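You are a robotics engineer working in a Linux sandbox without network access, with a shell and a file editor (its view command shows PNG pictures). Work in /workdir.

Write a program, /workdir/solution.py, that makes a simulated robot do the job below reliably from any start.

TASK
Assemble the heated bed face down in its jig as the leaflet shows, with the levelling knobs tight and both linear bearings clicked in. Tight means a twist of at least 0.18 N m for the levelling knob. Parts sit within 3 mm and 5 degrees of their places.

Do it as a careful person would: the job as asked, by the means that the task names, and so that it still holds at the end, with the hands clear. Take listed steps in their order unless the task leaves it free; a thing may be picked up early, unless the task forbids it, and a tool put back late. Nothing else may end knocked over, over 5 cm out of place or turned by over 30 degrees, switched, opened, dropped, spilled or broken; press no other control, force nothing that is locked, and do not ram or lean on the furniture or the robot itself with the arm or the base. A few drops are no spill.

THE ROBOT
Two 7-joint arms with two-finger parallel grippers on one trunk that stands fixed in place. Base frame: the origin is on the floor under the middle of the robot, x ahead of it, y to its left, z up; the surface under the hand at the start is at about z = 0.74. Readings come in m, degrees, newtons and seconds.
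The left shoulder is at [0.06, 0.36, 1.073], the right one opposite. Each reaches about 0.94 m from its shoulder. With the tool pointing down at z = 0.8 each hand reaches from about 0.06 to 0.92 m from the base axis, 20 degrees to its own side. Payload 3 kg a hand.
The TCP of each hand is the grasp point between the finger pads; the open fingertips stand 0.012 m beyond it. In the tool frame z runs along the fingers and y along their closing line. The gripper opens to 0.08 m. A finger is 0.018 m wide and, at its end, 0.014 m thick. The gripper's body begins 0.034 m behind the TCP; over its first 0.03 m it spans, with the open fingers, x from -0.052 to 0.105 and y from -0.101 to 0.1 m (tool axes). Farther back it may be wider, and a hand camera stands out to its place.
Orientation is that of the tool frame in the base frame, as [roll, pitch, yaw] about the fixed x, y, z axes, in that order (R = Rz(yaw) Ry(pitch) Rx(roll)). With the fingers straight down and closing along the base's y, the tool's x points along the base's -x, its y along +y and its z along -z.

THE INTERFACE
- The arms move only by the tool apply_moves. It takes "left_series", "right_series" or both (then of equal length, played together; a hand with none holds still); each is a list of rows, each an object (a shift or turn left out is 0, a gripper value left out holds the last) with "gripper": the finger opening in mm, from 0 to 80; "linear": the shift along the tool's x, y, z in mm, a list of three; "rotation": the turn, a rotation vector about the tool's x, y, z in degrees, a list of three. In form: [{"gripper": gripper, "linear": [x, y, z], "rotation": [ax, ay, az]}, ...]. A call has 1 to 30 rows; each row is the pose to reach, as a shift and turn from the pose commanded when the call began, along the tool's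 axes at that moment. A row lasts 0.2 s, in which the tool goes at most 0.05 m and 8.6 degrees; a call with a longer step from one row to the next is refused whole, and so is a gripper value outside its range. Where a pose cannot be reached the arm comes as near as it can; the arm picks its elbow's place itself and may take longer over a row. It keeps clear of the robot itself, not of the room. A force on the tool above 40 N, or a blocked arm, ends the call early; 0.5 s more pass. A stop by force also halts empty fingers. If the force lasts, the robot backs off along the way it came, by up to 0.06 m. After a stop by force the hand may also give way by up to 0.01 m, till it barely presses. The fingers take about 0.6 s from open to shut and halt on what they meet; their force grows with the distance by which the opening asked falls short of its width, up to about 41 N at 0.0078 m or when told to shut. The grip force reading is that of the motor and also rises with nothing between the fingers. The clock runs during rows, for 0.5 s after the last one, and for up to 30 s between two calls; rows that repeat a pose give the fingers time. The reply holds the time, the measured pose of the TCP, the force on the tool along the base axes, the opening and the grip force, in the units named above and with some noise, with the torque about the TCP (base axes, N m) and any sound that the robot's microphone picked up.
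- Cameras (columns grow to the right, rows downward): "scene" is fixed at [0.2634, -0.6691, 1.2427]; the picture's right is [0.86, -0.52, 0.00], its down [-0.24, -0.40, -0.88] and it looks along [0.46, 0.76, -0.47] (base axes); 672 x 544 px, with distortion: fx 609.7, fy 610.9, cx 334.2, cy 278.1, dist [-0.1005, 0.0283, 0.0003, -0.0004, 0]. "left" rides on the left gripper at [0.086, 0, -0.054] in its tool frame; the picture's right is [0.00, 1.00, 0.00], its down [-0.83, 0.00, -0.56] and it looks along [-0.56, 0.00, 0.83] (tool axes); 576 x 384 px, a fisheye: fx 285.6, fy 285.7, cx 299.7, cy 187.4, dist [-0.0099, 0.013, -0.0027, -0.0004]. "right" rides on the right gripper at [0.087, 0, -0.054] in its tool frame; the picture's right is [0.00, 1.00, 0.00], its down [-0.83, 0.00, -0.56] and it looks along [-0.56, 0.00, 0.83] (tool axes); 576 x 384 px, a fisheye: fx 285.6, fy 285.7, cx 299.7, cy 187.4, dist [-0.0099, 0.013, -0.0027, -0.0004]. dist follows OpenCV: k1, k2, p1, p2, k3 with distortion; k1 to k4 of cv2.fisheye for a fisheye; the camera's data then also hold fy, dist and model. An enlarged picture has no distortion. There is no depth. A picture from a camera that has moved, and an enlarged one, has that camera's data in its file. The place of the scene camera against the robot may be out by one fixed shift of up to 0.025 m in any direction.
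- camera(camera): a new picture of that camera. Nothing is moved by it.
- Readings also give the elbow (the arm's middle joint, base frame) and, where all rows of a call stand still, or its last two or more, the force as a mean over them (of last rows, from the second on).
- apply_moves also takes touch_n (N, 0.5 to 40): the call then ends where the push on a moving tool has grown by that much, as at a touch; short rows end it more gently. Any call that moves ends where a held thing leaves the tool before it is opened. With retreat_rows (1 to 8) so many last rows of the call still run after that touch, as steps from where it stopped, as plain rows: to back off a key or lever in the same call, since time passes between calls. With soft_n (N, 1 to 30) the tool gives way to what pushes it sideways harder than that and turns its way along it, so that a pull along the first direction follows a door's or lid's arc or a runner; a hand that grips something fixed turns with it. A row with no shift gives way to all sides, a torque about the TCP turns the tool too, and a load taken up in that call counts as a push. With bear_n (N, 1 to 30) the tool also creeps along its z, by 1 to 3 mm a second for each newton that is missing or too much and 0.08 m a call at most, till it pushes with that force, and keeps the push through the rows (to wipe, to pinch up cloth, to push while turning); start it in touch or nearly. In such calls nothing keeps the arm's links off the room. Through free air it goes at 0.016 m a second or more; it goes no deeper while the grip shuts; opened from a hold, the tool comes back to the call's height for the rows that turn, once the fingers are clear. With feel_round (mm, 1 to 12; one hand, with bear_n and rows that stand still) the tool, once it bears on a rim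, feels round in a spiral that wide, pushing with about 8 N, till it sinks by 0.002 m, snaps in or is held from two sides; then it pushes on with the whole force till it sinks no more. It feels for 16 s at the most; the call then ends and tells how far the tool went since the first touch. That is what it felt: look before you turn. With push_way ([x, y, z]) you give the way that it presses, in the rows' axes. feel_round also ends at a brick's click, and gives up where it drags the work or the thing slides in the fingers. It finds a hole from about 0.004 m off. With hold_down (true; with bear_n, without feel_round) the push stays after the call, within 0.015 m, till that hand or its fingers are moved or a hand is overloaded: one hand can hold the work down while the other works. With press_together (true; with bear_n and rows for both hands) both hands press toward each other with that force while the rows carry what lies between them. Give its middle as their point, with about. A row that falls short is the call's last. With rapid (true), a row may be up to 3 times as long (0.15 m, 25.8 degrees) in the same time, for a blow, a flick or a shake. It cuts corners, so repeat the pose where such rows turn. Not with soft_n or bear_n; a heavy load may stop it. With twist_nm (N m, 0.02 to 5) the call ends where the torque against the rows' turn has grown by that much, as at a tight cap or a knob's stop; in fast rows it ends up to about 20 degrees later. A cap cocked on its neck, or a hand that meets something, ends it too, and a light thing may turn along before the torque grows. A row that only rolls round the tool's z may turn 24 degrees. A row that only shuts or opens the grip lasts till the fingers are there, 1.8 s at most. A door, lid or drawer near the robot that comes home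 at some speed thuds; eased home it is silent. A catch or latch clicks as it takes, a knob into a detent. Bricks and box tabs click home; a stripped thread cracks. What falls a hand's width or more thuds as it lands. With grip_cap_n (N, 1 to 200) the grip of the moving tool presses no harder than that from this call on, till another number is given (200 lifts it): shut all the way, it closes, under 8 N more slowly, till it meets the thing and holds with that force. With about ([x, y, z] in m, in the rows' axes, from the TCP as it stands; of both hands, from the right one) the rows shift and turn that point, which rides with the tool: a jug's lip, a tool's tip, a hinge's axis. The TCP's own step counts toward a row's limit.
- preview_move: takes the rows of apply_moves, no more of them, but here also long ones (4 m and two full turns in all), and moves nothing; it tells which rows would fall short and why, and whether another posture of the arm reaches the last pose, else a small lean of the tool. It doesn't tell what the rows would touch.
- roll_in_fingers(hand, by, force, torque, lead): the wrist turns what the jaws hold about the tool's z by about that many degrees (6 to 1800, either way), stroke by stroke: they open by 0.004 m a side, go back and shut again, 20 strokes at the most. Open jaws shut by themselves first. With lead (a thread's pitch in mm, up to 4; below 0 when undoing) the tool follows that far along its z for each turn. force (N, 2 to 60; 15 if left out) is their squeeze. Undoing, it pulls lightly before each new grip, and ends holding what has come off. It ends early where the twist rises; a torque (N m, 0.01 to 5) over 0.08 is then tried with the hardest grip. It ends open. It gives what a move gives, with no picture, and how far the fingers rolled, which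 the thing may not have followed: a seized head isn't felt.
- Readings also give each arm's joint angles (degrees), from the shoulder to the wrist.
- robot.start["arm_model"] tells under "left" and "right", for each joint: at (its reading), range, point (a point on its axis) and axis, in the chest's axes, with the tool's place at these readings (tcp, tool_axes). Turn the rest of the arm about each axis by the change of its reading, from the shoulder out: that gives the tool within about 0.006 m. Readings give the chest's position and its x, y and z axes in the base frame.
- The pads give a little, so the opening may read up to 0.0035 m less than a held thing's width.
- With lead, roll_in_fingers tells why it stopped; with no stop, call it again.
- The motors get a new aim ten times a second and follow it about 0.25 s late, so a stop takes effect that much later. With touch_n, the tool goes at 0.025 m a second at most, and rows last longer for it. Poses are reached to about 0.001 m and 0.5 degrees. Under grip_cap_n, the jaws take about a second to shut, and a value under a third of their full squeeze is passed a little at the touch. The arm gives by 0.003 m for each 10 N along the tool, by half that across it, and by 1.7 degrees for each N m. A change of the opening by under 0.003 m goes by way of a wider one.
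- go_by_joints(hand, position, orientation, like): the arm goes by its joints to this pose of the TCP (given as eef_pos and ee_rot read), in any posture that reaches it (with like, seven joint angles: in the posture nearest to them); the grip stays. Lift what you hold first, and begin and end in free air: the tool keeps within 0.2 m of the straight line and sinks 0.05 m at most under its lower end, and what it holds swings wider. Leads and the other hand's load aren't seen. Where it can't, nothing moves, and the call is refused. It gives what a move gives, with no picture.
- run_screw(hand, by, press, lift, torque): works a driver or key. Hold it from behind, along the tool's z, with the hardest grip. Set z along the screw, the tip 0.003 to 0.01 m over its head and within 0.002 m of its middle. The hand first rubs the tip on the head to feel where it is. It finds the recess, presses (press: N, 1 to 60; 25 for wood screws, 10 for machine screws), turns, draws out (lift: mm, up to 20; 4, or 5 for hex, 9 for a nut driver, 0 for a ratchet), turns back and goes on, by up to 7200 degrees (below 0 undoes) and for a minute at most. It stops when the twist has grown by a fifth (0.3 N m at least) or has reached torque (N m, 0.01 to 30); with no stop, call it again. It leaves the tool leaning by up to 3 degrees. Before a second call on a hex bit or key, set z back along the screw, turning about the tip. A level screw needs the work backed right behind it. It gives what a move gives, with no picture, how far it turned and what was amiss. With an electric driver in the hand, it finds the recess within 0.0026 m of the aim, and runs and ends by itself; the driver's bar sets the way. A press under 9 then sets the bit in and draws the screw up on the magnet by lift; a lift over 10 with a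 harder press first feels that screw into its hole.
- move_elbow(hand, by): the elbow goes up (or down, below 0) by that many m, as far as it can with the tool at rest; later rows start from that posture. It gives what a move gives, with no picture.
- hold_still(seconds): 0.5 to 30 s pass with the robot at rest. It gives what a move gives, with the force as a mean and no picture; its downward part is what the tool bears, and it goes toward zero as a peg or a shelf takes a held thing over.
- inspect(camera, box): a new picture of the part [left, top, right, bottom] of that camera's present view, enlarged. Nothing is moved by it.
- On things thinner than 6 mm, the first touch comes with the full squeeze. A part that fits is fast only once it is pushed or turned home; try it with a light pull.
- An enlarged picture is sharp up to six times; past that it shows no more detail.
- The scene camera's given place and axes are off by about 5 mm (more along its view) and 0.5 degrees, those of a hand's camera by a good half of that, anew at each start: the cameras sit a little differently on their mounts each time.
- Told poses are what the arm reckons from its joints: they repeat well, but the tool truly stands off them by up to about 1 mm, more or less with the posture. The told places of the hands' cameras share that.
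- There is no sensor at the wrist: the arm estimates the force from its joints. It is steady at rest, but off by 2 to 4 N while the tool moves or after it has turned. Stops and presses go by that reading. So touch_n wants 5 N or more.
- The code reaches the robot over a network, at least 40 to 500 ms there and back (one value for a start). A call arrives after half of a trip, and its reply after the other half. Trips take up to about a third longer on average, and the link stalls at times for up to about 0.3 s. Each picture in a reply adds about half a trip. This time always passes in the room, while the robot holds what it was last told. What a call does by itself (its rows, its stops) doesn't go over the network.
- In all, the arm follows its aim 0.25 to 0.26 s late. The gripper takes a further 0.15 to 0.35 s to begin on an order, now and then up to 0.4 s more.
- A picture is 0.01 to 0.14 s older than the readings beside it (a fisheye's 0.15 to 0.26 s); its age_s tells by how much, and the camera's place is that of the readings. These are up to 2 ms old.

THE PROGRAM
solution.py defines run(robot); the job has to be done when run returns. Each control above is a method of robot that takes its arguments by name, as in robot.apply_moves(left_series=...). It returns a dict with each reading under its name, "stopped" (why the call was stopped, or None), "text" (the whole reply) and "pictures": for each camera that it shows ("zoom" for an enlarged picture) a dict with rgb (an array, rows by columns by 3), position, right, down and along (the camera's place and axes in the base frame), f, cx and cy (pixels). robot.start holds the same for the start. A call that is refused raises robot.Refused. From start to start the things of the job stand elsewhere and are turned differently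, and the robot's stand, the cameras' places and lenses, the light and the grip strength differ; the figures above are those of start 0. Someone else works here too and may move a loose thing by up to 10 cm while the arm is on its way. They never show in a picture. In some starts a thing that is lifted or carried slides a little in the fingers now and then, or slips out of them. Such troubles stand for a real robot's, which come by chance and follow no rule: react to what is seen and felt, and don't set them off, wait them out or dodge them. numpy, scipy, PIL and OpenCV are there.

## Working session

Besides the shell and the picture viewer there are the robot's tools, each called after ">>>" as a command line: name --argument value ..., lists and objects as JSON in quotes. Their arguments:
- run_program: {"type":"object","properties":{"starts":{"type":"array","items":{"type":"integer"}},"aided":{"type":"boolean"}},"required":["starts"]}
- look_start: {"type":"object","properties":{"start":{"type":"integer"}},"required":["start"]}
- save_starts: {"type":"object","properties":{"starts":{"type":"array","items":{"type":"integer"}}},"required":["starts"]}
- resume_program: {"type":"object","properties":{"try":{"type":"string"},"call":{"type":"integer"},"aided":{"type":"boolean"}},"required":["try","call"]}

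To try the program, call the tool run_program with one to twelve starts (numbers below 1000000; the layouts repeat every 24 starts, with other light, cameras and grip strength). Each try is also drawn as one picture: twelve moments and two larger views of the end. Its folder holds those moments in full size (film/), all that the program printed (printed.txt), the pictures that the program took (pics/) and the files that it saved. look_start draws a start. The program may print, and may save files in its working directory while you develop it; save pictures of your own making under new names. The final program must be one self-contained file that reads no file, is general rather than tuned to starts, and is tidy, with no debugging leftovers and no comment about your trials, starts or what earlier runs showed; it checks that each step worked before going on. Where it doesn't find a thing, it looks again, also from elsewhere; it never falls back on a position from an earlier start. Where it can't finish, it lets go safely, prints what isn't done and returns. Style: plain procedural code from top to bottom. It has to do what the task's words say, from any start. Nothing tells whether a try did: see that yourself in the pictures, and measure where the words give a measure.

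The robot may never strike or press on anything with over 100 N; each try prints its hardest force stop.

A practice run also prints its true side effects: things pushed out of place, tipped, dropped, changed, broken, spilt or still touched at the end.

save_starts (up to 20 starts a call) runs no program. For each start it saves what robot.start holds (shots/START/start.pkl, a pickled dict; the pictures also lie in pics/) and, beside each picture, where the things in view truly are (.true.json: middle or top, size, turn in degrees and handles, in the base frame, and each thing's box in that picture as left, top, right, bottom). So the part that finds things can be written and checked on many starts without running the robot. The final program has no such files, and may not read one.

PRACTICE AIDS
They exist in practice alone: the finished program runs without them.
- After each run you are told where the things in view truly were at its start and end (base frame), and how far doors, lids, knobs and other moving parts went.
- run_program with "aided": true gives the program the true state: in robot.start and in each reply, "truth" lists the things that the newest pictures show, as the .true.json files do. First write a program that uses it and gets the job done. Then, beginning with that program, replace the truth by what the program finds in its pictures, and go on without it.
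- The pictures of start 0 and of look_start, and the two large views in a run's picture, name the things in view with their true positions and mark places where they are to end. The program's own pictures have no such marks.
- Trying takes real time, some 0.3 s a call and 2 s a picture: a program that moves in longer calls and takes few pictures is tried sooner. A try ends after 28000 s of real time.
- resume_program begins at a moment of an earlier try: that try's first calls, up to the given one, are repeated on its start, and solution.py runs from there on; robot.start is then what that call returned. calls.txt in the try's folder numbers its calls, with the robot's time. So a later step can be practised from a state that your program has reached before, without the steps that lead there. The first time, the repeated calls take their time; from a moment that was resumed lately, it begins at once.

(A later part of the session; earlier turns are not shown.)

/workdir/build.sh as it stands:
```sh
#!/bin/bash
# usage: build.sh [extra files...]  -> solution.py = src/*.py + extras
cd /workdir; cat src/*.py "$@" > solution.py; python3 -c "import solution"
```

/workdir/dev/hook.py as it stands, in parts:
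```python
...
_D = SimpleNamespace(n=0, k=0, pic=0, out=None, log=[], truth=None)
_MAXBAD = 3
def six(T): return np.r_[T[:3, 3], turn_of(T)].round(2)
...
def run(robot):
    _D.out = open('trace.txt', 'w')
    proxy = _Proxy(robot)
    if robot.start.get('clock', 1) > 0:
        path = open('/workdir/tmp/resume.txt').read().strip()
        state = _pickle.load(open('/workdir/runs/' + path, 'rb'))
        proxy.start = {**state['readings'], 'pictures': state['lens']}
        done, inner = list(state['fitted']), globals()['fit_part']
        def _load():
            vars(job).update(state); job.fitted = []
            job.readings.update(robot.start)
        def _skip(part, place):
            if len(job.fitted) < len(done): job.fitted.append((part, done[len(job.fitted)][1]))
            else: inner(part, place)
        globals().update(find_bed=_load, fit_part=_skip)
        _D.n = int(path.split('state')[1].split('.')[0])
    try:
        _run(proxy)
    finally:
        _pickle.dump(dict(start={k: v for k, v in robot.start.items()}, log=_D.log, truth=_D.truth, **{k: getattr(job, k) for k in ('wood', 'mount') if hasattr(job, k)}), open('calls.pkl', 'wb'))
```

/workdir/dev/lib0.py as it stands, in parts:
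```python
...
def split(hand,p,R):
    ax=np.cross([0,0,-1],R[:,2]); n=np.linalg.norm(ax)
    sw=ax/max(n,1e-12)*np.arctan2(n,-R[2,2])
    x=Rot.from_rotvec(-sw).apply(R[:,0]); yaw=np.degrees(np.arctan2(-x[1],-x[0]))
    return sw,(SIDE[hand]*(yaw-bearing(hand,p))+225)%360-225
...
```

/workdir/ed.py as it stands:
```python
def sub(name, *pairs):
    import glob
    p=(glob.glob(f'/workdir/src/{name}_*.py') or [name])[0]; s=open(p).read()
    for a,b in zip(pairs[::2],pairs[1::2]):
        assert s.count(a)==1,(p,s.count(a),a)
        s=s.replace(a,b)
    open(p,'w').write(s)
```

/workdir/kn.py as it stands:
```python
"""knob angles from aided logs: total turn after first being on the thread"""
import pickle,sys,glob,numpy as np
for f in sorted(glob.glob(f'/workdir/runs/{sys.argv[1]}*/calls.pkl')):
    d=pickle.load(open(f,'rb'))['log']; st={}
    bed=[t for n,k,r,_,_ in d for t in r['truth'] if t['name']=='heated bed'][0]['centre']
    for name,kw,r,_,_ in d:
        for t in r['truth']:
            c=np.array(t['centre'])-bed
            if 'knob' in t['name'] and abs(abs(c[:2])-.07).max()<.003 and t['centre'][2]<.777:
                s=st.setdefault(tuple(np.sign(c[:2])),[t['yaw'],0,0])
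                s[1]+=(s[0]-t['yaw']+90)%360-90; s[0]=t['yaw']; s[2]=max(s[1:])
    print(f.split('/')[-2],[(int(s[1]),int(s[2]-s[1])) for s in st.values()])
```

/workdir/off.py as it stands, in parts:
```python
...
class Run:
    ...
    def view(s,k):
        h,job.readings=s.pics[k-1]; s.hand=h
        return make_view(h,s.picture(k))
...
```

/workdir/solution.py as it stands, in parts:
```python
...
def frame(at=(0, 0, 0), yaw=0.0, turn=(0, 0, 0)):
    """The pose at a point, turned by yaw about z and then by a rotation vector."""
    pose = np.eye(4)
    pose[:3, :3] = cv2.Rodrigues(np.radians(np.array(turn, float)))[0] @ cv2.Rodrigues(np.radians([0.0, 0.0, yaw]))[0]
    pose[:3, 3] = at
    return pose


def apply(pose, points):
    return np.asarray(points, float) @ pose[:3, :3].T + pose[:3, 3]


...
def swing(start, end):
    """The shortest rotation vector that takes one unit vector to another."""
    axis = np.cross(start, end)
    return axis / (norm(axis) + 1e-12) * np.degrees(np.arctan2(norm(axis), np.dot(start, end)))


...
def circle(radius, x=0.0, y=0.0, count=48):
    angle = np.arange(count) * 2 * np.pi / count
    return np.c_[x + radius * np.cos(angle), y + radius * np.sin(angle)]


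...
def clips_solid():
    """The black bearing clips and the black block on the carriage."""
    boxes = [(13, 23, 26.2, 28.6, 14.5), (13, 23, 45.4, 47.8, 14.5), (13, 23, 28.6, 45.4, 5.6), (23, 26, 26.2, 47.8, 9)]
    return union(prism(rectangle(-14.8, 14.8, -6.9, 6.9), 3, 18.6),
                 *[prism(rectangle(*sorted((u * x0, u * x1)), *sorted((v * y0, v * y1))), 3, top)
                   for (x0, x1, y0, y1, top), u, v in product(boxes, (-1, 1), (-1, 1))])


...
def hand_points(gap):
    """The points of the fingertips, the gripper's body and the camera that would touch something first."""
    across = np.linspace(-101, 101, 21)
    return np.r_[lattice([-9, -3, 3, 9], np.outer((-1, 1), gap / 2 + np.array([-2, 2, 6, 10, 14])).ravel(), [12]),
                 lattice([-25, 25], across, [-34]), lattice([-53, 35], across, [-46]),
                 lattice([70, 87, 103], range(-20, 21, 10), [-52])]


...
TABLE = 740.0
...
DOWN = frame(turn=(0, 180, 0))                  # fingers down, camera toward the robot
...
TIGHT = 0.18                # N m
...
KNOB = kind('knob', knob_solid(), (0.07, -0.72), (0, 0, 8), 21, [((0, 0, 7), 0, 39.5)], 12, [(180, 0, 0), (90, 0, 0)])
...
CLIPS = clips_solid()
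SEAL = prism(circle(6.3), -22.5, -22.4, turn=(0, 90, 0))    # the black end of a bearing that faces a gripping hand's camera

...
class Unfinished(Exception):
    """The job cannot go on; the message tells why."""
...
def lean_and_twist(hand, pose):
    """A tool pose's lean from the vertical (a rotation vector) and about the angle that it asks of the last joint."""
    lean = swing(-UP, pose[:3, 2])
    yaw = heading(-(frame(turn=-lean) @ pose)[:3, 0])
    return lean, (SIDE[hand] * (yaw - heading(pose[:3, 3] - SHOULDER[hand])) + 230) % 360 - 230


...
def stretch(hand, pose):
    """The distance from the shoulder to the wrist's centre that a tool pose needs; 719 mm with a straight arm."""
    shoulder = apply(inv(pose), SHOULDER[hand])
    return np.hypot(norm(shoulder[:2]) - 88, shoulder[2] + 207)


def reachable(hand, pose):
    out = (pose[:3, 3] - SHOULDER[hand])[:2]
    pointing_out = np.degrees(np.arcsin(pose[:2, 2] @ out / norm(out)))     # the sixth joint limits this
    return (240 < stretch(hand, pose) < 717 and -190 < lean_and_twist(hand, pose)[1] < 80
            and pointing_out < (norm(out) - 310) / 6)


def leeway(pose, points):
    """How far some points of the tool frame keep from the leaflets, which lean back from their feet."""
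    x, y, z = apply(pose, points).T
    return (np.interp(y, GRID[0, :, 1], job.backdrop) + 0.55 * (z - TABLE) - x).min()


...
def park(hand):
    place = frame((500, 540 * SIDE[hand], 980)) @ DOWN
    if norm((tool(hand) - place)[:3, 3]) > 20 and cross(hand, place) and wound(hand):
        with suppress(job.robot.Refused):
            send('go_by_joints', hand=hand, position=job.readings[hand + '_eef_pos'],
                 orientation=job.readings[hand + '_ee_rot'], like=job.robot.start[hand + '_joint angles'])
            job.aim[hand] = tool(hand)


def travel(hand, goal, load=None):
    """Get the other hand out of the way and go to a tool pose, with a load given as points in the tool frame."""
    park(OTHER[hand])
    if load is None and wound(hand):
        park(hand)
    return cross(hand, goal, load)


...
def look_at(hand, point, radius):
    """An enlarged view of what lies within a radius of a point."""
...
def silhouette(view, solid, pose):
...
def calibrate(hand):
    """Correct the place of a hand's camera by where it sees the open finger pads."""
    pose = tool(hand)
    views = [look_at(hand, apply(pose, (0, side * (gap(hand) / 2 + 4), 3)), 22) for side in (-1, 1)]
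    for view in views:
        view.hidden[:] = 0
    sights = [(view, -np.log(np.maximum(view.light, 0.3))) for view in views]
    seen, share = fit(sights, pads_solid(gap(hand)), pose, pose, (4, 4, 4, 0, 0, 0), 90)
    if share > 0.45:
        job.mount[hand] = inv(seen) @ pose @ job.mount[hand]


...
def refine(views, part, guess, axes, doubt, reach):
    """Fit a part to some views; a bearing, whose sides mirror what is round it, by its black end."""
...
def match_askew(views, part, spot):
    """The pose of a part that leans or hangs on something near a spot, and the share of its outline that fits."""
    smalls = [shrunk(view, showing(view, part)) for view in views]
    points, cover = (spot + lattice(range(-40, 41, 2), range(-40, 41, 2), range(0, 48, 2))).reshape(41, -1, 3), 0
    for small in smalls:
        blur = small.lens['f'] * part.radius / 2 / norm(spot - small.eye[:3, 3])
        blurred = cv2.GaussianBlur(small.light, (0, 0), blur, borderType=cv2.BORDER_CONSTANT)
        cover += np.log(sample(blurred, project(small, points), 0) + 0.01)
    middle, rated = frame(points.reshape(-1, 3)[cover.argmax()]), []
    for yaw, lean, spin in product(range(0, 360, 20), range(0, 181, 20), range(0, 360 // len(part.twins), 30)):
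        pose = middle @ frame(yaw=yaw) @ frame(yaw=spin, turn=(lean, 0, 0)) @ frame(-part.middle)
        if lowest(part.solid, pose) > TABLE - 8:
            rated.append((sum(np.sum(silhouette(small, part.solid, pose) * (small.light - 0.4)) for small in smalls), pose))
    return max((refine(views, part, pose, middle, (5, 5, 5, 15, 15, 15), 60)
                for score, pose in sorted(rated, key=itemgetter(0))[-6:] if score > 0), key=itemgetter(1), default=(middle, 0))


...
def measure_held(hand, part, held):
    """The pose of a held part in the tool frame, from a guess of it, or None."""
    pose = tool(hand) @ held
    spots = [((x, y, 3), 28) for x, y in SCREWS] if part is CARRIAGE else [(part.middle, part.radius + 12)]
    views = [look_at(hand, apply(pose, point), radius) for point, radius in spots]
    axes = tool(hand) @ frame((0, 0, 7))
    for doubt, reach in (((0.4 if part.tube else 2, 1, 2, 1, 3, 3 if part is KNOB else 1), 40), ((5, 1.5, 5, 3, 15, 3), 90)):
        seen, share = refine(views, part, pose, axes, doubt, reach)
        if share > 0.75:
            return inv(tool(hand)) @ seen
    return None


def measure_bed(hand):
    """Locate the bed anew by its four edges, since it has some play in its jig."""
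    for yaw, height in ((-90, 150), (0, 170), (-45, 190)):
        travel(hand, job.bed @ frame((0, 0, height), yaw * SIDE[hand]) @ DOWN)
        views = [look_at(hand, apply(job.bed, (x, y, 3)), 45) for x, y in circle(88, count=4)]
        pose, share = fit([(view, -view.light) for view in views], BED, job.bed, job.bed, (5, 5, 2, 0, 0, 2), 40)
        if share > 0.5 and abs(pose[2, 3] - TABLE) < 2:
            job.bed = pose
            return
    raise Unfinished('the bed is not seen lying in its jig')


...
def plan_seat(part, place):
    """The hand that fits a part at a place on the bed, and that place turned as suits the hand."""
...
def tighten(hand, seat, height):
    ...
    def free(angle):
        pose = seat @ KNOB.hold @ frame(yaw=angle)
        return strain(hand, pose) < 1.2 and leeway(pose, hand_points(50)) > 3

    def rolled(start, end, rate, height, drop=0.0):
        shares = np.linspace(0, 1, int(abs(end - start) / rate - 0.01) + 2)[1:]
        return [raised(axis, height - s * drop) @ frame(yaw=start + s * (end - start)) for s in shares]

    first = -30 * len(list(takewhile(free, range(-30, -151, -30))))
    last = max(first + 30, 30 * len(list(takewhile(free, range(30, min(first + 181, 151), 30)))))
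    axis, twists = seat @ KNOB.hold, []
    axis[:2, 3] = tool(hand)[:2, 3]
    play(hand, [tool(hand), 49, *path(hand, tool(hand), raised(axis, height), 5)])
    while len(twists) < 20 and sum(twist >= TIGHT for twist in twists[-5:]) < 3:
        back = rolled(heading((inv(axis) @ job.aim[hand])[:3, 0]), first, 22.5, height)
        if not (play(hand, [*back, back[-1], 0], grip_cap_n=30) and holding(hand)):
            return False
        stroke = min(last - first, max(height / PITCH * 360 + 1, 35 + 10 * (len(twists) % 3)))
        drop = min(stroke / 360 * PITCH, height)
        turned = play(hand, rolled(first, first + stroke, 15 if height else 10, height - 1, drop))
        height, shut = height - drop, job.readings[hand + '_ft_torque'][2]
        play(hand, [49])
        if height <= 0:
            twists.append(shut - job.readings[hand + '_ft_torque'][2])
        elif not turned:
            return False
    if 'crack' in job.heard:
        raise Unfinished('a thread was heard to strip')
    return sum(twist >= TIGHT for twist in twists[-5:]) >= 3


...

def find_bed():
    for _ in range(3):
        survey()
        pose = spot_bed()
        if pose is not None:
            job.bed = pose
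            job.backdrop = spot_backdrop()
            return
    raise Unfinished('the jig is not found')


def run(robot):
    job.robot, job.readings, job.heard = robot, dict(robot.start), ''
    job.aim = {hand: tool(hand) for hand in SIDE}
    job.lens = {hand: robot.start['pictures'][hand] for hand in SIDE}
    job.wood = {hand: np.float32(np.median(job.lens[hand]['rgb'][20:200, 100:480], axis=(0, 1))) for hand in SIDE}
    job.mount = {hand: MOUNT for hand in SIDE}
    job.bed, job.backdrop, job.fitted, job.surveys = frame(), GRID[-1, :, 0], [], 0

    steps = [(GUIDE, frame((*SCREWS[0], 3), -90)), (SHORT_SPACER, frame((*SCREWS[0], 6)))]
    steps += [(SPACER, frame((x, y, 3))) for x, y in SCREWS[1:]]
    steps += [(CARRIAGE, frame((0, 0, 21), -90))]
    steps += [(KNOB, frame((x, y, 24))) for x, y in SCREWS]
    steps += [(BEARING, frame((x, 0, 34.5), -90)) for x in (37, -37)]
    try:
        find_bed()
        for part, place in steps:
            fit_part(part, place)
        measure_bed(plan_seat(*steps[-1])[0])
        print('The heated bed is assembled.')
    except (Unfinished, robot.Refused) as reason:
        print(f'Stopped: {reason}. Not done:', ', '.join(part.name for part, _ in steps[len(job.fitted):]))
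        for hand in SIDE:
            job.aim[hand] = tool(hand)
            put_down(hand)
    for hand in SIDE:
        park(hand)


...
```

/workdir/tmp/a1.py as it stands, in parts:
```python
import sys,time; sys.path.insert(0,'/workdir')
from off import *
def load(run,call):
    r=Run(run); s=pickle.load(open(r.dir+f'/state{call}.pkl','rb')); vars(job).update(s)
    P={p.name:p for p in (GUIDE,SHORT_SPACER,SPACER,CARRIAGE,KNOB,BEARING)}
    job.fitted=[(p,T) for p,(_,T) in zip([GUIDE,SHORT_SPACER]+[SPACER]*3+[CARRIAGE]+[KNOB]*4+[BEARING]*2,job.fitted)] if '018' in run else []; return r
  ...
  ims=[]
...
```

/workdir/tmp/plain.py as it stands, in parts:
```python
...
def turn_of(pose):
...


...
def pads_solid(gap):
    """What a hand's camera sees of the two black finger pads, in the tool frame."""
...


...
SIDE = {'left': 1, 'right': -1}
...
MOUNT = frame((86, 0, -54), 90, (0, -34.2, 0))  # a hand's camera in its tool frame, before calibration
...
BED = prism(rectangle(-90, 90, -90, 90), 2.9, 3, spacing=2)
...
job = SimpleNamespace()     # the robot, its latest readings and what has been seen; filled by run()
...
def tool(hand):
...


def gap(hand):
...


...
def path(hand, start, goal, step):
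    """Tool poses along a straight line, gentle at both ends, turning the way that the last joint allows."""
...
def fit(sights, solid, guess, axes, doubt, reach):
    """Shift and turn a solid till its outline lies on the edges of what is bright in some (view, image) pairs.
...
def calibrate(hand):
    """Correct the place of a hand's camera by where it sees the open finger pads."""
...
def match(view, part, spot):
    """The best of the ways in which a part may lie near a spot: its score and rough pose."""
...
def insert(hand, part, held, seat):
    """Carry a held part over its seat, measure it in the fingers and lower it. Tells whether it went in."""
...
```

```bash
cd /workdir; grep -v "<cross\|  fit[0-9]\|tighten<" runs/019_start29/trace.txt | cut -c1-210 | head -75; python3 an.py 019; python3 kn.py 019
```

```text
  > plan_seat(bearing, [37.   0.  34.5]y-90t0) -> (left, [37.   0.  34.5]y-90t0)
#1247 1937 r park<travel<measure_bed [ 499.6 -540.1  980.2] F=[-1  2  0] Tz=-0.1 g=80.0/0 q=81,-63 
  > measure_fitted(left, bearing, [690.8 190.7 774.1]y-90t0) -> [691.3 190.4 774.2]y-91t0
#1255 1942 l mend [690.7 190.8 834.6] F=[ 0  0 -1] Tz=0.04 g=22.7/0 q=-9,-80 
#1256 1943 l fly<mend [690.9 190.6 802.1] F=[0 0 0] Tz=-0.04 g=22.7/0 q=-8,-81 
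#1257 1946 l creep<mend [691.9 189.9 779.6] F=[ 1 -1  2] Tz=0.16 g=22.7/0 q=-8,-81 
#1258 1947 l mend [691.8 190.  779.5] F=[1 0 2] Tz=0.12 g=13.8/41 q=-8,-81 
#1259 1948 l creep<click_in<mend [692.1 190.3 779.7] F=[ 1 -1  3] Tz=-0.07 g=13.8/41 q=-8,-80 !! heard: snap
  > click_in(left, [690.8 190.7 779.8]y90t180) -> True
#1260 1950 l let_go<mend [692.  190.3 779.6] F=[0 0 0] Tz=0.01 g=18.7/0 q=-8,-80 
#1261 1951 l fly<let_go<mend [692.1 190.3 834.9] F=[ 0  0 -3] Tz=-0.18 g=18.7/0 q=-8,-80 
#1262 1953 l let_go<mend [692.1 190.3 834.8] F=[ 0  0 -3] Tz=-0.15 g=79.5/0 q=-8,-80 
  > mend(left, bearing, [691.3 190.4 774.2]y-91t0, [690.8 190.7 774.1]y-90t0) -> True
  HEARD snap popsnap
#1264 1956 l  [691.2 190.5 809.8] F=[-1 -1 -2] Tz=-0.08 g=21.5/0 q=-8,-80 
#1265 1959 l creep [691.5 190.6 779.6] F=[2 1 0] Tz=0.17 g=21.5/0 q=-7,-80 
#1266 1960 l  [691.9 190.6 779.6] F=[ 3  2 -1] Tz=0.14 g=13.8/41 q=-7,-80 
  TRUTH gripped [('carriage', [0.655, 0.191, 0.77], 90.0, 0), (' bearing', [0.635, 0.155, 0.771], 81.0, 81), (' bearing', [0.692, 0.191, 0.775], -90.0, 10)]
#1267 1962 l creep [691.8 190.6 781. ] F=[-1  0 -6] Tz=-0.12 g=13.5/40 q=-7,-80 
  TRUTH pulled [('carriage', [0.655, 0.191, 0.771], 90.0, 0), (' bearing', [0.635, 0.155, 0.772], 81.0, 80), (' bearing', [0.692, 0.191, 0.776], -90.0, 10)]
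#1268 1963 l creep [692.3 190.7 779.3] F=[-1  1  0] Tz=0.04 g=13.5/40 q=-7,-80 
  TRUTH back [('carriage', [0.655, 0.191, 0.77], 90.0, 0), (' bearing', [0.635, 0.155, 0.771], 81.0, 79), (' bearing', [0.692, 0.191, 0.775], -90.0, 10)]
#1269 1964 l let_go [692.4 190.7 779.4] F=[0 1 0] Tz=0.05 g=17.5/0 q=-7,-80 
#1270 1966 l fly<let_go [692.3 190.7 834.1] F=[0 1 0] Tz=-0.11 g=17.5/0 q=-9,-80 
#1271 1967 l let_go [692.4 190.7 834.1] F=[-1  1  0] Tz=-0.09 g=80.0/0 q=-9,-80 
  HEARD snap popsnap
#1273 1973 l  [558.8 300.5 999.8] F=[ 0  0 -2] Tz=-0.2 g=80.0/0 q=-77,19 
  Q [85.4, -12.4, -77.3, 132.7, -15.7, 50.9, 18.6]
#1275 1979 l park [500.2 539.8 980. ] F=[ 0 -1  0] Tz=-0.15 g=80.0/0 q=7,-23 
  Q [-29.7, -5.1, 7.4, 139.3, 1.0, 45.7, -23.0]
#1277 1982 r  [ 560.  -299.8  999.1] F=[ 2 -2  0] Tz=-0.11 g=80.0/0 q=81,-34 
  Q [-87.4, -58.6, 81.2, 127.7, 59.9, 77.5, -34.3]
#1279 1985 r park [ 500.8 -539.5  980. ] F=[0 0 0] Tz=-0.15 g=80.0/0 q=81,-63 
  Q [-111.2, -54.9, 81.1, 134.3, 58.4, 71.9, -63.2]
== call 1279 (knob, [-70. -70.  24.]y0t0)
  > plan_seat(knob, [-70. -70.  24.]y0t0) -> (left, [-70. -70.  24.]y-60t0)
  > best_spot(knob, left, ()) -> [618. 100. 745.]
  > match(.., knob, [618. 100. 745.]) -> (0.71, [610.5 109.9 760. ]y20t90)
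  > face_up((..), [610.5 109.9 760. ]y20t90) -> [610.5 109.9 760. ]y20t90
  > match_askew((.., ..), knob, [618. 100. 745.]) -> ([615.7 106.  752.2]y-21t51, 0.96)
  > face_up((.., ..), [615.7 106.  752.2]y-21t51) -> [615.7 106.  752.2]y-21t51
  > plan_grip(left, left, knob, [615.7 106.  752.2]y-21t51, ()) -> pose=[615.5  95.3 764.8]y89t132 held=[-2.3 -0.  16.4]y-180t177 opening=49.50 ready=False
#1293 2002 l pick<take<bring [615.1  95.1 823. ] F=[ 2 -1  2] Tz=0.14 g=50.0/0 q=11,-33 
#1294 2004 l fly<pick<take [615.6  95.  786.8] F=[ 0 -2  1] Tz=0.15 g=50.0/0 q=10,-32 
#1295 2006 l creep<pick<take [615.5  95.  764.4] F=[2 0 2] Tz=0.17 g=50.0/0 q=10,-31 
#1296 2008 l pick<take<bring [615.5  95.  764.5] F=[2 0 1] Tz=0.08 g=38.5/41 q=10,-31 
#1297 2009 l fly<pick<take [615.4  95.2 812. ] F=[0 1 0] Tz=-0.33 g=38.5/41 q=10,-33 
  > pick(left, knob, pose=[615.5  95.3 764.8]y89t132 held=[-2.3 -0.  16.4]y-180t177 opening=49.50 ready=False) -> True
  > plan_set_down(left, left, knob, [-1.5 -0.3 16.2]y-177t177) -> [619.9   0.3 756.3]y105t177
#1301 2014 l fly<set_down<take [619.6   0.4 780.2] F=[ 0  3 -2] Tz=-0.09 g=38.5/41 q=25,-27 
#1302 2016 l creep<set_down<take [620.2   0.8 756.5] F=[-1 -1  3] Tz=0.02 g=38.5/41 q=23,-27 
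#1303 2018 l let_go<set_down<take [620.1   0.9 756.4] F=[-1 -1  1] Tz=-0.03 g=42.5/0 q=23,-27 
#1304 2020 l fly<let_go<set_down [620.    1.5 811.9] F=[1 1 1] Tz=-0.35 g=42.5/0 q=26,-28 
#1305 2021 l let_go<set_down<take [620.    1.5 811.8] F=[1 1 1] Tz=-0.34 g=79.5/0 q=26,-28 
  > set_down(left, left, knob, [-2.3 -0.  16.4]y-180t177) -> None
  > best_spot(knob, left, ()) -> [622.  -4. 745.]
  > match(.., knob, [622.  -4. 745.]) -> (0.64, [619.6  -1.6 740. ]y10t0)
  > face_up((..), [619.6  -1.6 740. ]y10t0) -> [619.6  -1.6 740. ]y10t0
  > plan_grip(left, left, knob, [619.9  -1.7 740.1]y12t0, ()) -> pose=[619.9  -1.7 754.1]y102t180 held=[-0.  0. 14.]y-180t180 opening=49.50 ready=True
#1313 2030 l pick<take<bring [620.3  -1.7 811.7] F=[0 0 1] Tz=-0.08 g=49.5/0 q=26,-29 
#1314 2031 l fly<pick<take [619.9  -1.8 775.6] F=[ 0 -1  0] Tz=-0.02 g=49.5/0 q=24,-28 
#1315 2033 l creep<pick<take [620.   -1.5 754.1] F=[-1  0  2] Tz=0.01 g=49.5/0 q=23,-28 
#1316 2035 l pick<take<bring [620.   -1.5 754.1] F=[-1  0  2] Tz=-0.01 g=38.7/41 q=23,-28 
#1317 2036 l fly<pick<take [620.2  -1.7 812.6] F=[0 0 0] Tz=-0.31 g=38.7/41 q=26,-29 
  > pick(left, knob, pose=[619.9  -1.7 754.1]y102t180 held=[-0.  0. 14.]y-180t180 opening=49.50 ready=True) -> True
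#1320 2040 l fly<insert<bring [583.8 121.1 794.3] F=[-1  1  2] Tz=-0.07 g=38.7/40 q=21,-18 
#1321 2041 l creep<sink<insert [583.6 120.5 786.4] F=[ 2 -2 -1] Tz=-0.06 g=38.7/41 q=20,-17 
#1322 2042 l creep<sink<insert [584.3 120.6 782.8] F=[-2  0  7] Tz=0.01 g=38.7/41 q=20,-17 
  > sink(left, [583.7 120.6 782.6]y120t179, (3.50, -2.50)) -> True
  > insert(left, knob, [-0.  0. 14.]y-180t180, [583.9 120.4 763.8]y-60t0) -> True
  > tighten(left, [583.9 120.4 763.8]y-60t0, 4.90) -> True
#1369 2164 l let_go<bring<fit_part [583.9 121.1 777.2] F=[ 1  0 -2] Tz=-0.11 g=54.0/0 q=16,14 
#1370 2166 l fly<let_go<bring [583.6 121.1 832.1] F=[ 1  1 -2] Tz=-0.3 g=54.0/0 q=19,11 
#1371 2167 l let_go<bring<fit_part [583.6 121.1 832.1] F=[ 1  1 -2] Tz=-0.32 g=80.0/0 q=19,11 
  > bring(left, knob, [583.9 120.4 763.8]y-60t0) -> True
29 | kn1279:.pd.pi15[-7,-1,48,37,41]
019_start29 [(0, 0), (0, 1), (1, 0), (2230, 0)]
```

```bash
cd /workdir; python3 - <<'E'
import glob,re,numpy as np
for d in sorted(glob.glob('runs/01[68]*')):
    s='';n=0
    for l in open(d+'/trace.txt'):
        m=re.match(r'== call \d+ \((\w+)',l)
        if m: cur=m[1][:2]
        if 'stir<sink' in l: n+=1
        if 'creep<sink' in l: p=np.array(re.search(r'\[(.*?)\]',l)[1].split(),float)
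        if '> sink' in l:
            e=np.array(re.search(r'\[(.*?)\]',l)[1].split(),float)
            s+=f" {cur}{(p-e)[0]:.1f},{(p-e)[1]:.1f}{'~'*n}"; n=0
    print(d[-7:],s)
E
grep "calibrate" runs/018_start35/trace.txt runs/016_start11/trace.txt | cut -c1-200
```

```text
_start1  ca0.6,-1.2 ca0.6,0.1 sh0.2,-1.4 sp1.1,-0.9 sp0.9,-0.7~ sp0.5,-1.1 ca0.5,-0.5 kn0.3,-1.8 kn0.7,-0.9 kn0.4,-0.7 kn0.2,-1.2
start10  ca0.6,0.1~ sh0.1,-0.9 sp0.9,-0.1 sp0.8,0.6~ sp0.3,-0.8 ca0.6,-0.2 kn0.5,-0.1 kn0.2,-0.1 kn0.2,0.1 kn0.4,0.8
start11  ca0.8,0.4 sh0.0,-0.9 sp0.1,0.4 sp0.8,-1.3~ sp1.0,-0.5 ca0.8,-0.3 kn0.0,-0.3 kn-0.2,-0.1 kn0.1,-0.8 kn0.2,-0.9
_start2  ca0.9,0.6~ sh0.7,-0.6 sp-0.1,0.4~ sp-1.0,-0.5 sp0.3,0.0 ca0.3,0.7 kn0.8,0.9 kn-0.2,0.7 kn-0.7,-0.6~ kn1.1,-0.9
start27  ca0.4,0.5~ sh0.2,-0.2 sp0.0,-0.2 sp0.4,0.0 sp-0.2,-0.5 ca0.4,-0.6 kn-0.1,-0.3 kn1.0,0.3
_start4  ca-0.1,-0.1 ca0.1,0.4 sh-0.5,0.0~ sp0.9,-0.4 sp0.5,0.3 sp0.2,0.0 ca-1.0,-0.6 kn0.3,-0.5 kn0.0,-0.1 kn0.2,-0.8~ kn0.3,0.0
_start5  ca0.7,-0.2~ sh0.8,0.0~ sp1.1,-0.2 sp-0.1,-0.3 sp0.2,0.4 ca0.7,-0.3~~~ kn0.1,-0.4 kn0.1,0.4 kn-0.1,-0.1 kn0.5,-0.1
_start6  ca0.6,0.1 sh0.9,-0.2 sp-0.2,-0.3 sp-0.2,0.0 sp0.2,-0.7 ca0.7,-0.3 kn0.3,-0.1 kn0.0,0.0 kn-0.2,-0.4 kn0.0,0.1
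_start7  ca1.0,0.6 sh0.5,-0.9 sp0.6,0.3 sp0.2,-0.6 sp0.1,0.4 ca0.1,0.4 kn0.4,-0.4 kn0.1,0.3 kn-0.2,-0.2 kn0.6,-0.1
_start8  ca1.0,0.4~~ sh0.6,-0.3 sp0.1,0.8~
_start9  ca1.6,0.6~~~ ca0.9,0.5 sh0.9,0.6~ sp1.0,0.6 sp-0.7,0.0 sp0.8,0.0 ca0.1,-0.6 kn1.4,0.5 kn0.3,0.8 kn0.0,-0.1 kn0.5,0.2
start24  ca1.0,1.1 sh-0.2,0.2 sp0.3,0.1 sp0.2,-0.1~ sp-0.6,0.3
start29  ca1.0,0.1 sp1.4,-0.2 sp0.7,0.2 sp1.1,0.7 ca0.5,1.8~~~ ca0.7,0.5 kn0.6,0.0 kn1.1,-0.2 kn1.2,0.0
_start3  ca0.1,-0.8~ sh-0.4,-0.3 sp-0.1,-0.5 sp0.1,0.3 sp-0.6,0.1~
start32  sh0.0,-0.5 sp0.1,-0.3 sp0.8,0.2 sp0.7,-0.3 ca1.1,0.3 kn0.3,0.1 kn0.2,-0.2 kn0.5,-0.4
start33  ca0.8,0.2 sh0.6,-0.5 sp1.8,-1.0~ sp0.6,0.0 ca0.1,0.0 kn0.3,-1.0~ kn0.5,-0.5 kn0.3,-0.1 kn0.4,-0.4
start35  ca0.2,-0.4~ sh0.3,-1.1~ sp-0.2,0.1~ sp-1.1,-1.0~~~ sp-0.4,-1.2~~ ca-0.5,-0.7~ kn-2.0,-0.5~ kn-2.0,-1.2~~~
runs/018_start35/trace.txt:  fit1 pic2 calibrate<survey at=[ 400.7 -149.1 1000.4] d=[-0.3  1.4 -0.1 -0.   0.   0. ] q=0.58
runs/018_start35/trace.txt:  fit2 pic8 calibrate<survey at=[ 398.2  450.6 1000.8] d=[ 1.9  1.1 -0.7  0.   0.  -0. ] q=0.55
runs/016_start11/trace.txt:  fit1 pic2 calibrate<survey at=[ 398.2 -150.1  995.7] d=[ 1.3  0.3  3.9  0.   0.  -0. ] q=0.65
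runs/016_start11/trace.txt:  fit2 pic8 calibrate<survey at=[ 399.5  448.7 1001. ] d=[ 0.8 -1.4 -0.6 -0.   0.   0. ] q=0.64
```

```bash
cd /workdir && cat > tmp/a3.py <<'E'
import sys; sys.path.insert(0,'/workdir/tmp')
from a1 import *
for d in sorted(glob.glob('/workdir/runs/01[68]*')):
    t=open(d+'/trace.txt').read(); r=load(d.split('/')[-1],re.search(r'== call (\d+)',t)[1])
    cal=re.findall(r'pic(\d+) calibrate.*q=(.*)',t); k=int(cal[-1][0]); m=dict(job.mount); job.mount={h:MOUNT for h in SIDE}
    vs=[r.view(k-1),r.view(k)]; pose=tool('left')
    for v in vs: v.hidden[:]=0
    S=[(v,-np.log(np.maximum(v.light,.3))) for v in vs]
    seen,q=fit(S,pads_solid(gap('left')),pose,pose,(4,4,4,.4,0,.4),90)
    job.mount=m; k=int(re.search(r'pic(\d+) measure_bed',t)[1]); vs=[r.view(k-i) for i in range(4)]
    b,qb=fit([(v,-v.light) for v in vs],BED,job.bed,job.bed,(5,5,2,0,0,2),40)
    b2,_=fit([(v,-v.light) for v in vs],BED,b,b,(5,5,2,1,1,2),10)
    tr=[x for x in job.readings['truth'] if x['name']=='heated bed'][0]
    print(d[-7:],[c[1] for c in cal],'pad rot',six(inv(pose)@seen)[[3,5]],f'q{q:.2f}','bed err',(b[:3,3]-np.r_[np.array(tr['centre'][:2])*1000,740]).round(1),'yaw',turn_of(b)[2].round(2),'free tilt',turn_of(b2).round(2))
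E
python3 tmp/a3.py
```

```text
_start1 ['0.62', '0.54'] pad rot [ 0.12 -0.12] q0.58 bed err [-0.9  0.8 -1.3] yaw 0.21 free tilt [0.48 0.18 0.15]
start10 ['0.64', '0.54'] pad rot [ 0.24 -0.27] q0.68 bed err [-0.6 -0.2 -1.4] yaw 0.35 free tilt [-0.08  0.18  0.33]
start11 ['0.65', '0.64'] pad rot [-0.07 -0.01] q0.63 bed err [-0.2  0.2 -0.6] yaw -0.1 free tilt [ 0.25 -0.05 -0.1 ]
_start2 ['0.61', '0.54'] pad rot [-0.34  0.23] q0.63 bed err [-0.1  0.2 -1.5] yaw -0.22 free tilt [-0.06 -0.08 -0.21]
start27 ['0.61', '0.56'] pad rot [ 0.05 -0.14] q0.58 bed err [ 1.2 -0.4 -0.3] yaw 0.15 free tilt [-0.05 -0.17  0.19]
_start4 ['0.66', '0.61'] pad rot [-0.1  -0.01] q0.62 bed err [-0.1  0.7 -0.1] yaw 0.06 free tilt [0.28 0.02 0.06]
_start5 ['0.61', '0.65'] pad rot [ 0.04 -0.14] q0.68 bed err [-0.5 -0.9 -0.1] yaw -0.13 free tilt [-0.11  0.13 -0.15]
_start6 ['0.67', '0.63'] pad rot [-0.19  0.05] q0.65 bed err [ 0.2 -0.5 -0.8] yaw -0.04 free tilt [-0.15 -0.11 -0.04]
_start7 ['0.53', '0.61'] pad rot [-0.09  0.03] q0.64 bed err [-0.7 -0.4 -0.2] yaw -0.2 free tilt [-0.23  0.16 -0.2 ]
_start8 ['0.58', '0.52'] pad rot [-0.24  0.14] q0.64 bed err [ 1.2 -1.1 -0.6] yaw -0.38 free tilt [-0.11 -0.22 -0.38]
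_start9 ['0.59', '0.57'] pad rot [ 0.03 -0.  ] q0.57 bed err [-0.4 -0.6 -1.4] yaw -0.17 free tilt [ 0.01  0.11 -0.18]
start24 ['0.64', '0.61'] pad rot [-0.13  0.  ] q0.63 bed err [-0.4 -0.2 -1. ] yaw -0.17 free tilt [-0.1   0.07 -0.18]
start29 ['0.54', '0.53'] pad rot [ 0.18 -0.28] q0.60 bed err [-1.2 -0.  -0.5] yaw 0.13 free tilt [-0.1   0.21  0.11]
_start3 ['0.61', '0.55'] pad rot [-0.25  0.04] q0.61 bed err [1.2 0.7 0.5] yaw 0.11 free tilt [ 0.94 -0.44  0.13]
start32 ['0.66', '0.65'] pad rot [-0.08 -0.01] q0.67 bed err [-0.2  0.3 -0.2] yaw 0.07 free tilt [-0.01 -0.06  0.08]
start33 ['0.63', '0.52'] pad rot [ 0.18 -0.28] q0.62 bed err [-0.8  0.5 -1. ] yaw 0.34 free tilt [0.32 0.12 0.36]
start35 ['0.58', '0.55'] pad rot [-0.36  0.25] q0.68 bed err [ 1.5  0.4 -0.9] yaw -0.21 free tilt [ 0.39 -0.47 -0.24]
```

```bash
cd /workdir && python3 - <<'E'
from ed import sub
sub('c','(4, 4, 4, 0, 0, 0), 90)','(4, 4, 4, 0.4, 0, 0.4), 90)')
sub('b',"like=job.robot.start[hand + '_joint angles'])","like=[0, 10, 0, 130, 0, 50, 0])")
sub('e','''def measure_bed(hand):
    """Locate the bed anew by its four edges, since it has some play in its jig."""
    for yaw, height in ((-90, 150), (0, 170), (-45, 190)):
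        travel(hand, job.bed @ frame((0, 0, height), yaw * SIDE[hand]) @ DOWN)
        views = [look_at(hand, apply(job.bed, (x, y, 3)), 45) for x, y in circle(88, count=4)]
        pose, share = fit([(view, -view.light) for view in views], BED, job.bed, job.bed, (5, 5, 2, 0, 0, 2), 40)
        if share > 0.5 and abs(pose[2, 3] - TABLE) < 2:
            job.bed = pose
            return
    raise Unfinished('the bed is not seen lying in its jig')
''','''def sight_bed(hand, yaw, height):
    """The bed's pose by its four edges, as seen from over its middle, or None."""
    travel(hand, job.bed @ frame((0, 0, height), yaw * SIDE[hand]) @ DOWN)
    views = [look_at(hand, apply(job.bed, (x, y, 3)), 45) for x, y in circle(88, count=4)]
    pose, share = fit([(view, -view.light) for view in views], BED, job.bed, job.bed, (5, 5, 2, 0, 0, 2), 40)
    return pose if share > 0.5 and abs(pose[2, 3] - TABLE) < 3 else None


def measure_bed(hand):
    """Locate the bed anew, since it has some play in its jig."""
    for yaw, height in ((-90, 150), (0, 170), (-45, 190)):
        pose = sight_bed(hand, yaw, height)
        if pose is not None:
            job.bed = pose
            return
    raise Unfinished('the bed is not seen lying in its jig')


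def align_camera(hand):
    """Correct the tilt of a hand's camera by how far the bed seems to shift when the hand turns half round."""
    sightings = [sight_bed(hand, yaw, 150) for yaw in (10, -170)]
    if all(pose is not None for pose in sightings):
        first, second = apply(inv(tool(hand)), [pose[:3, 3] for pose in sightings])
        job.mount[hand] = frame(turn=swing(second, first + second)) @ job.mount[hand]
''','''    for doubt, reach in (((0.4 if part.tube else 2, 1, 2, 1, 3, 3 if part is KNOB else 1), 40), ((5, 1.5, 5, 3, 15, 3), 90)):
''','''    as_taken, slid = (0.4 if part.tube else 2, 1, 2, 1, 3, 3 if part is KNOB else 1), (5, 1.5, 5, 3, 15, 3)
    for doubt, reach in ((as_taken, 40), (slid, 90)):
''','''            rated.append((sum(np.sum(silhouette(small, part.solid, pose) * (small.light - 0.4)) for small in smalls), pose))
    return max((refine(views, part, pose, middle, (5, 5, 5, 15, 15, 15), 60)
                for score, pose in sorted(rated, key=itemgetter(0))[-6:] if score > 0), key=itemgetter(1), default=(middle, 0))
''','''            score = sum(np.sum(silhouette(small, part.solid, pose) * (small.light - 0.4)) for small in smalls)
            rated.append((score, pose))
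    fits = [refine(views, part, pose, middle, (5, 5, 5, 15, 15, 15), 60)
            for score, pose in sorted(rated, key=itemgetter(0))[-6:] if score > 0]
    return max(fits, key=itemgetter(1), default=(middle, 0))
''')
sub('a','takes one unit vector to another','takes one direction to another',
'''    boxes = [(13, 23, 26.2, 28.6, 14.5), (13, 23, 45.4, 47.8, 14.5), (13, 23, 28.6, 45.4, 5.6), (23, 26, 26.2, 47.8, 9)]''',
'''    boxes = [(13, 23, 26.2, 28.6, 14.5), (13, 23, 45.4, 47.8, 14.5), (13, 23, 28.6, 45.4, 5.6),
             (23, 26, 26.2, 47.8, 9)]''',"# the black end of a bearing that faces a gripping hand's camera","# a bearing's black end, toward the camera when held")
sub('g','''    while len(twists) < 20 and sum(twist >= TIGHT for twist in twists[-5:]) < 3:''','''    while len(twists) < 24 and not tight():''',
'''    return sum(twist >= TIGHT for twist in twists[-5:]) >= 3''','''    return tight()''',
'''    first = -30 * len''','''    def tight():
        return sum(twist >= TIGHT for twist in twists[-6:]) >= 4

    first = -30 * len''','''        find_bed()
''','''        find_bed()
        hand = plan_seat(*steps[0])[0]
        align_camera(hand)
''','measure_bed(plan_seat(*steps[-1])[0])','measure_bed(hand)')
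sub('dev/hook.py','_MAXBAD = 3','_MAXBAD = 6','globals().update(find_bed=_load, fit_part=_skip)','globals().update(find_bed=_load, fit_part=_skip, align_camera=lambda h: None)')
E
awk 'length>120{print FILENAME": "FNR}' src/*.py; ./build.sh dev/hook.py; python3 -m pyflakes solution.py 2>/dev/null | head; python3 - <<'E'
import sys; sys.path.insert(0,'/workdir/tmp')
from a1 import *
for run in ('018_start3','018_start35','018_start33','016_start1','016_start4','016_start6','016_start7','016_start2'):
    t=open(f'runs/{run}/trace.txt').read(); r=load(run,re.search(r'== call (\d+)',t)[1])
    print(run,job.bed[:2,3],[(reachable('left',p),round(lean_and_twist('left',p)[1]),round(stretch('left',p)),round(leeway(p,hand_points(80)))) for p in [job.bed@frame((0,0,150),y)@DOWN for y in (10,-90,-170)]])
E
```

```text
018_start3 [702. 190.] [(np.True_, 25, 577, 170), (np.True_, -75, 577, 126), (np.True_, -155, 577, 132)]
018_start35 [702. 240.] [(np.True_, 21, 566, 212), (np.True_, -79, 566, 172), (np.True_, -159, 566, 180)]
018_start33 [752. 238.] [(np.True_, 20, 615, 202), (np.True_, -80, 615, 158), (np.True_, -160, 615, 166)]
016_start1 [652.  38.] [(np.True_, 39, 586, 208), (np.True_, -61, 586, 170), (np.True_, -141, 586, 176)]
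016_start4 [704.  90.] [(np.True_, 33, 611, 206), (np.True_, -67, 611, 168), (np.True_, -147, 611, 174)]
016_start6 [652. 138.] [(np.True_, 31, 545, 206), (np.True_, -69, 545, 168), (np.True_, -149, 545, 176)]
016_start7 [654.  88.] [(np.True_, 35, 566, 222), (np.True_, -65, 566, 182), (np.True_, -145, 566, 190)]
016_start2 [702. 190.] [(np.True_, 25, 577, 214), (np.True_, -75, 577, 174), (np.True_, -155, 577, 182)]
```

```bash
cd /workdir; cp -r src src_v020
```

```text
(no output)
```

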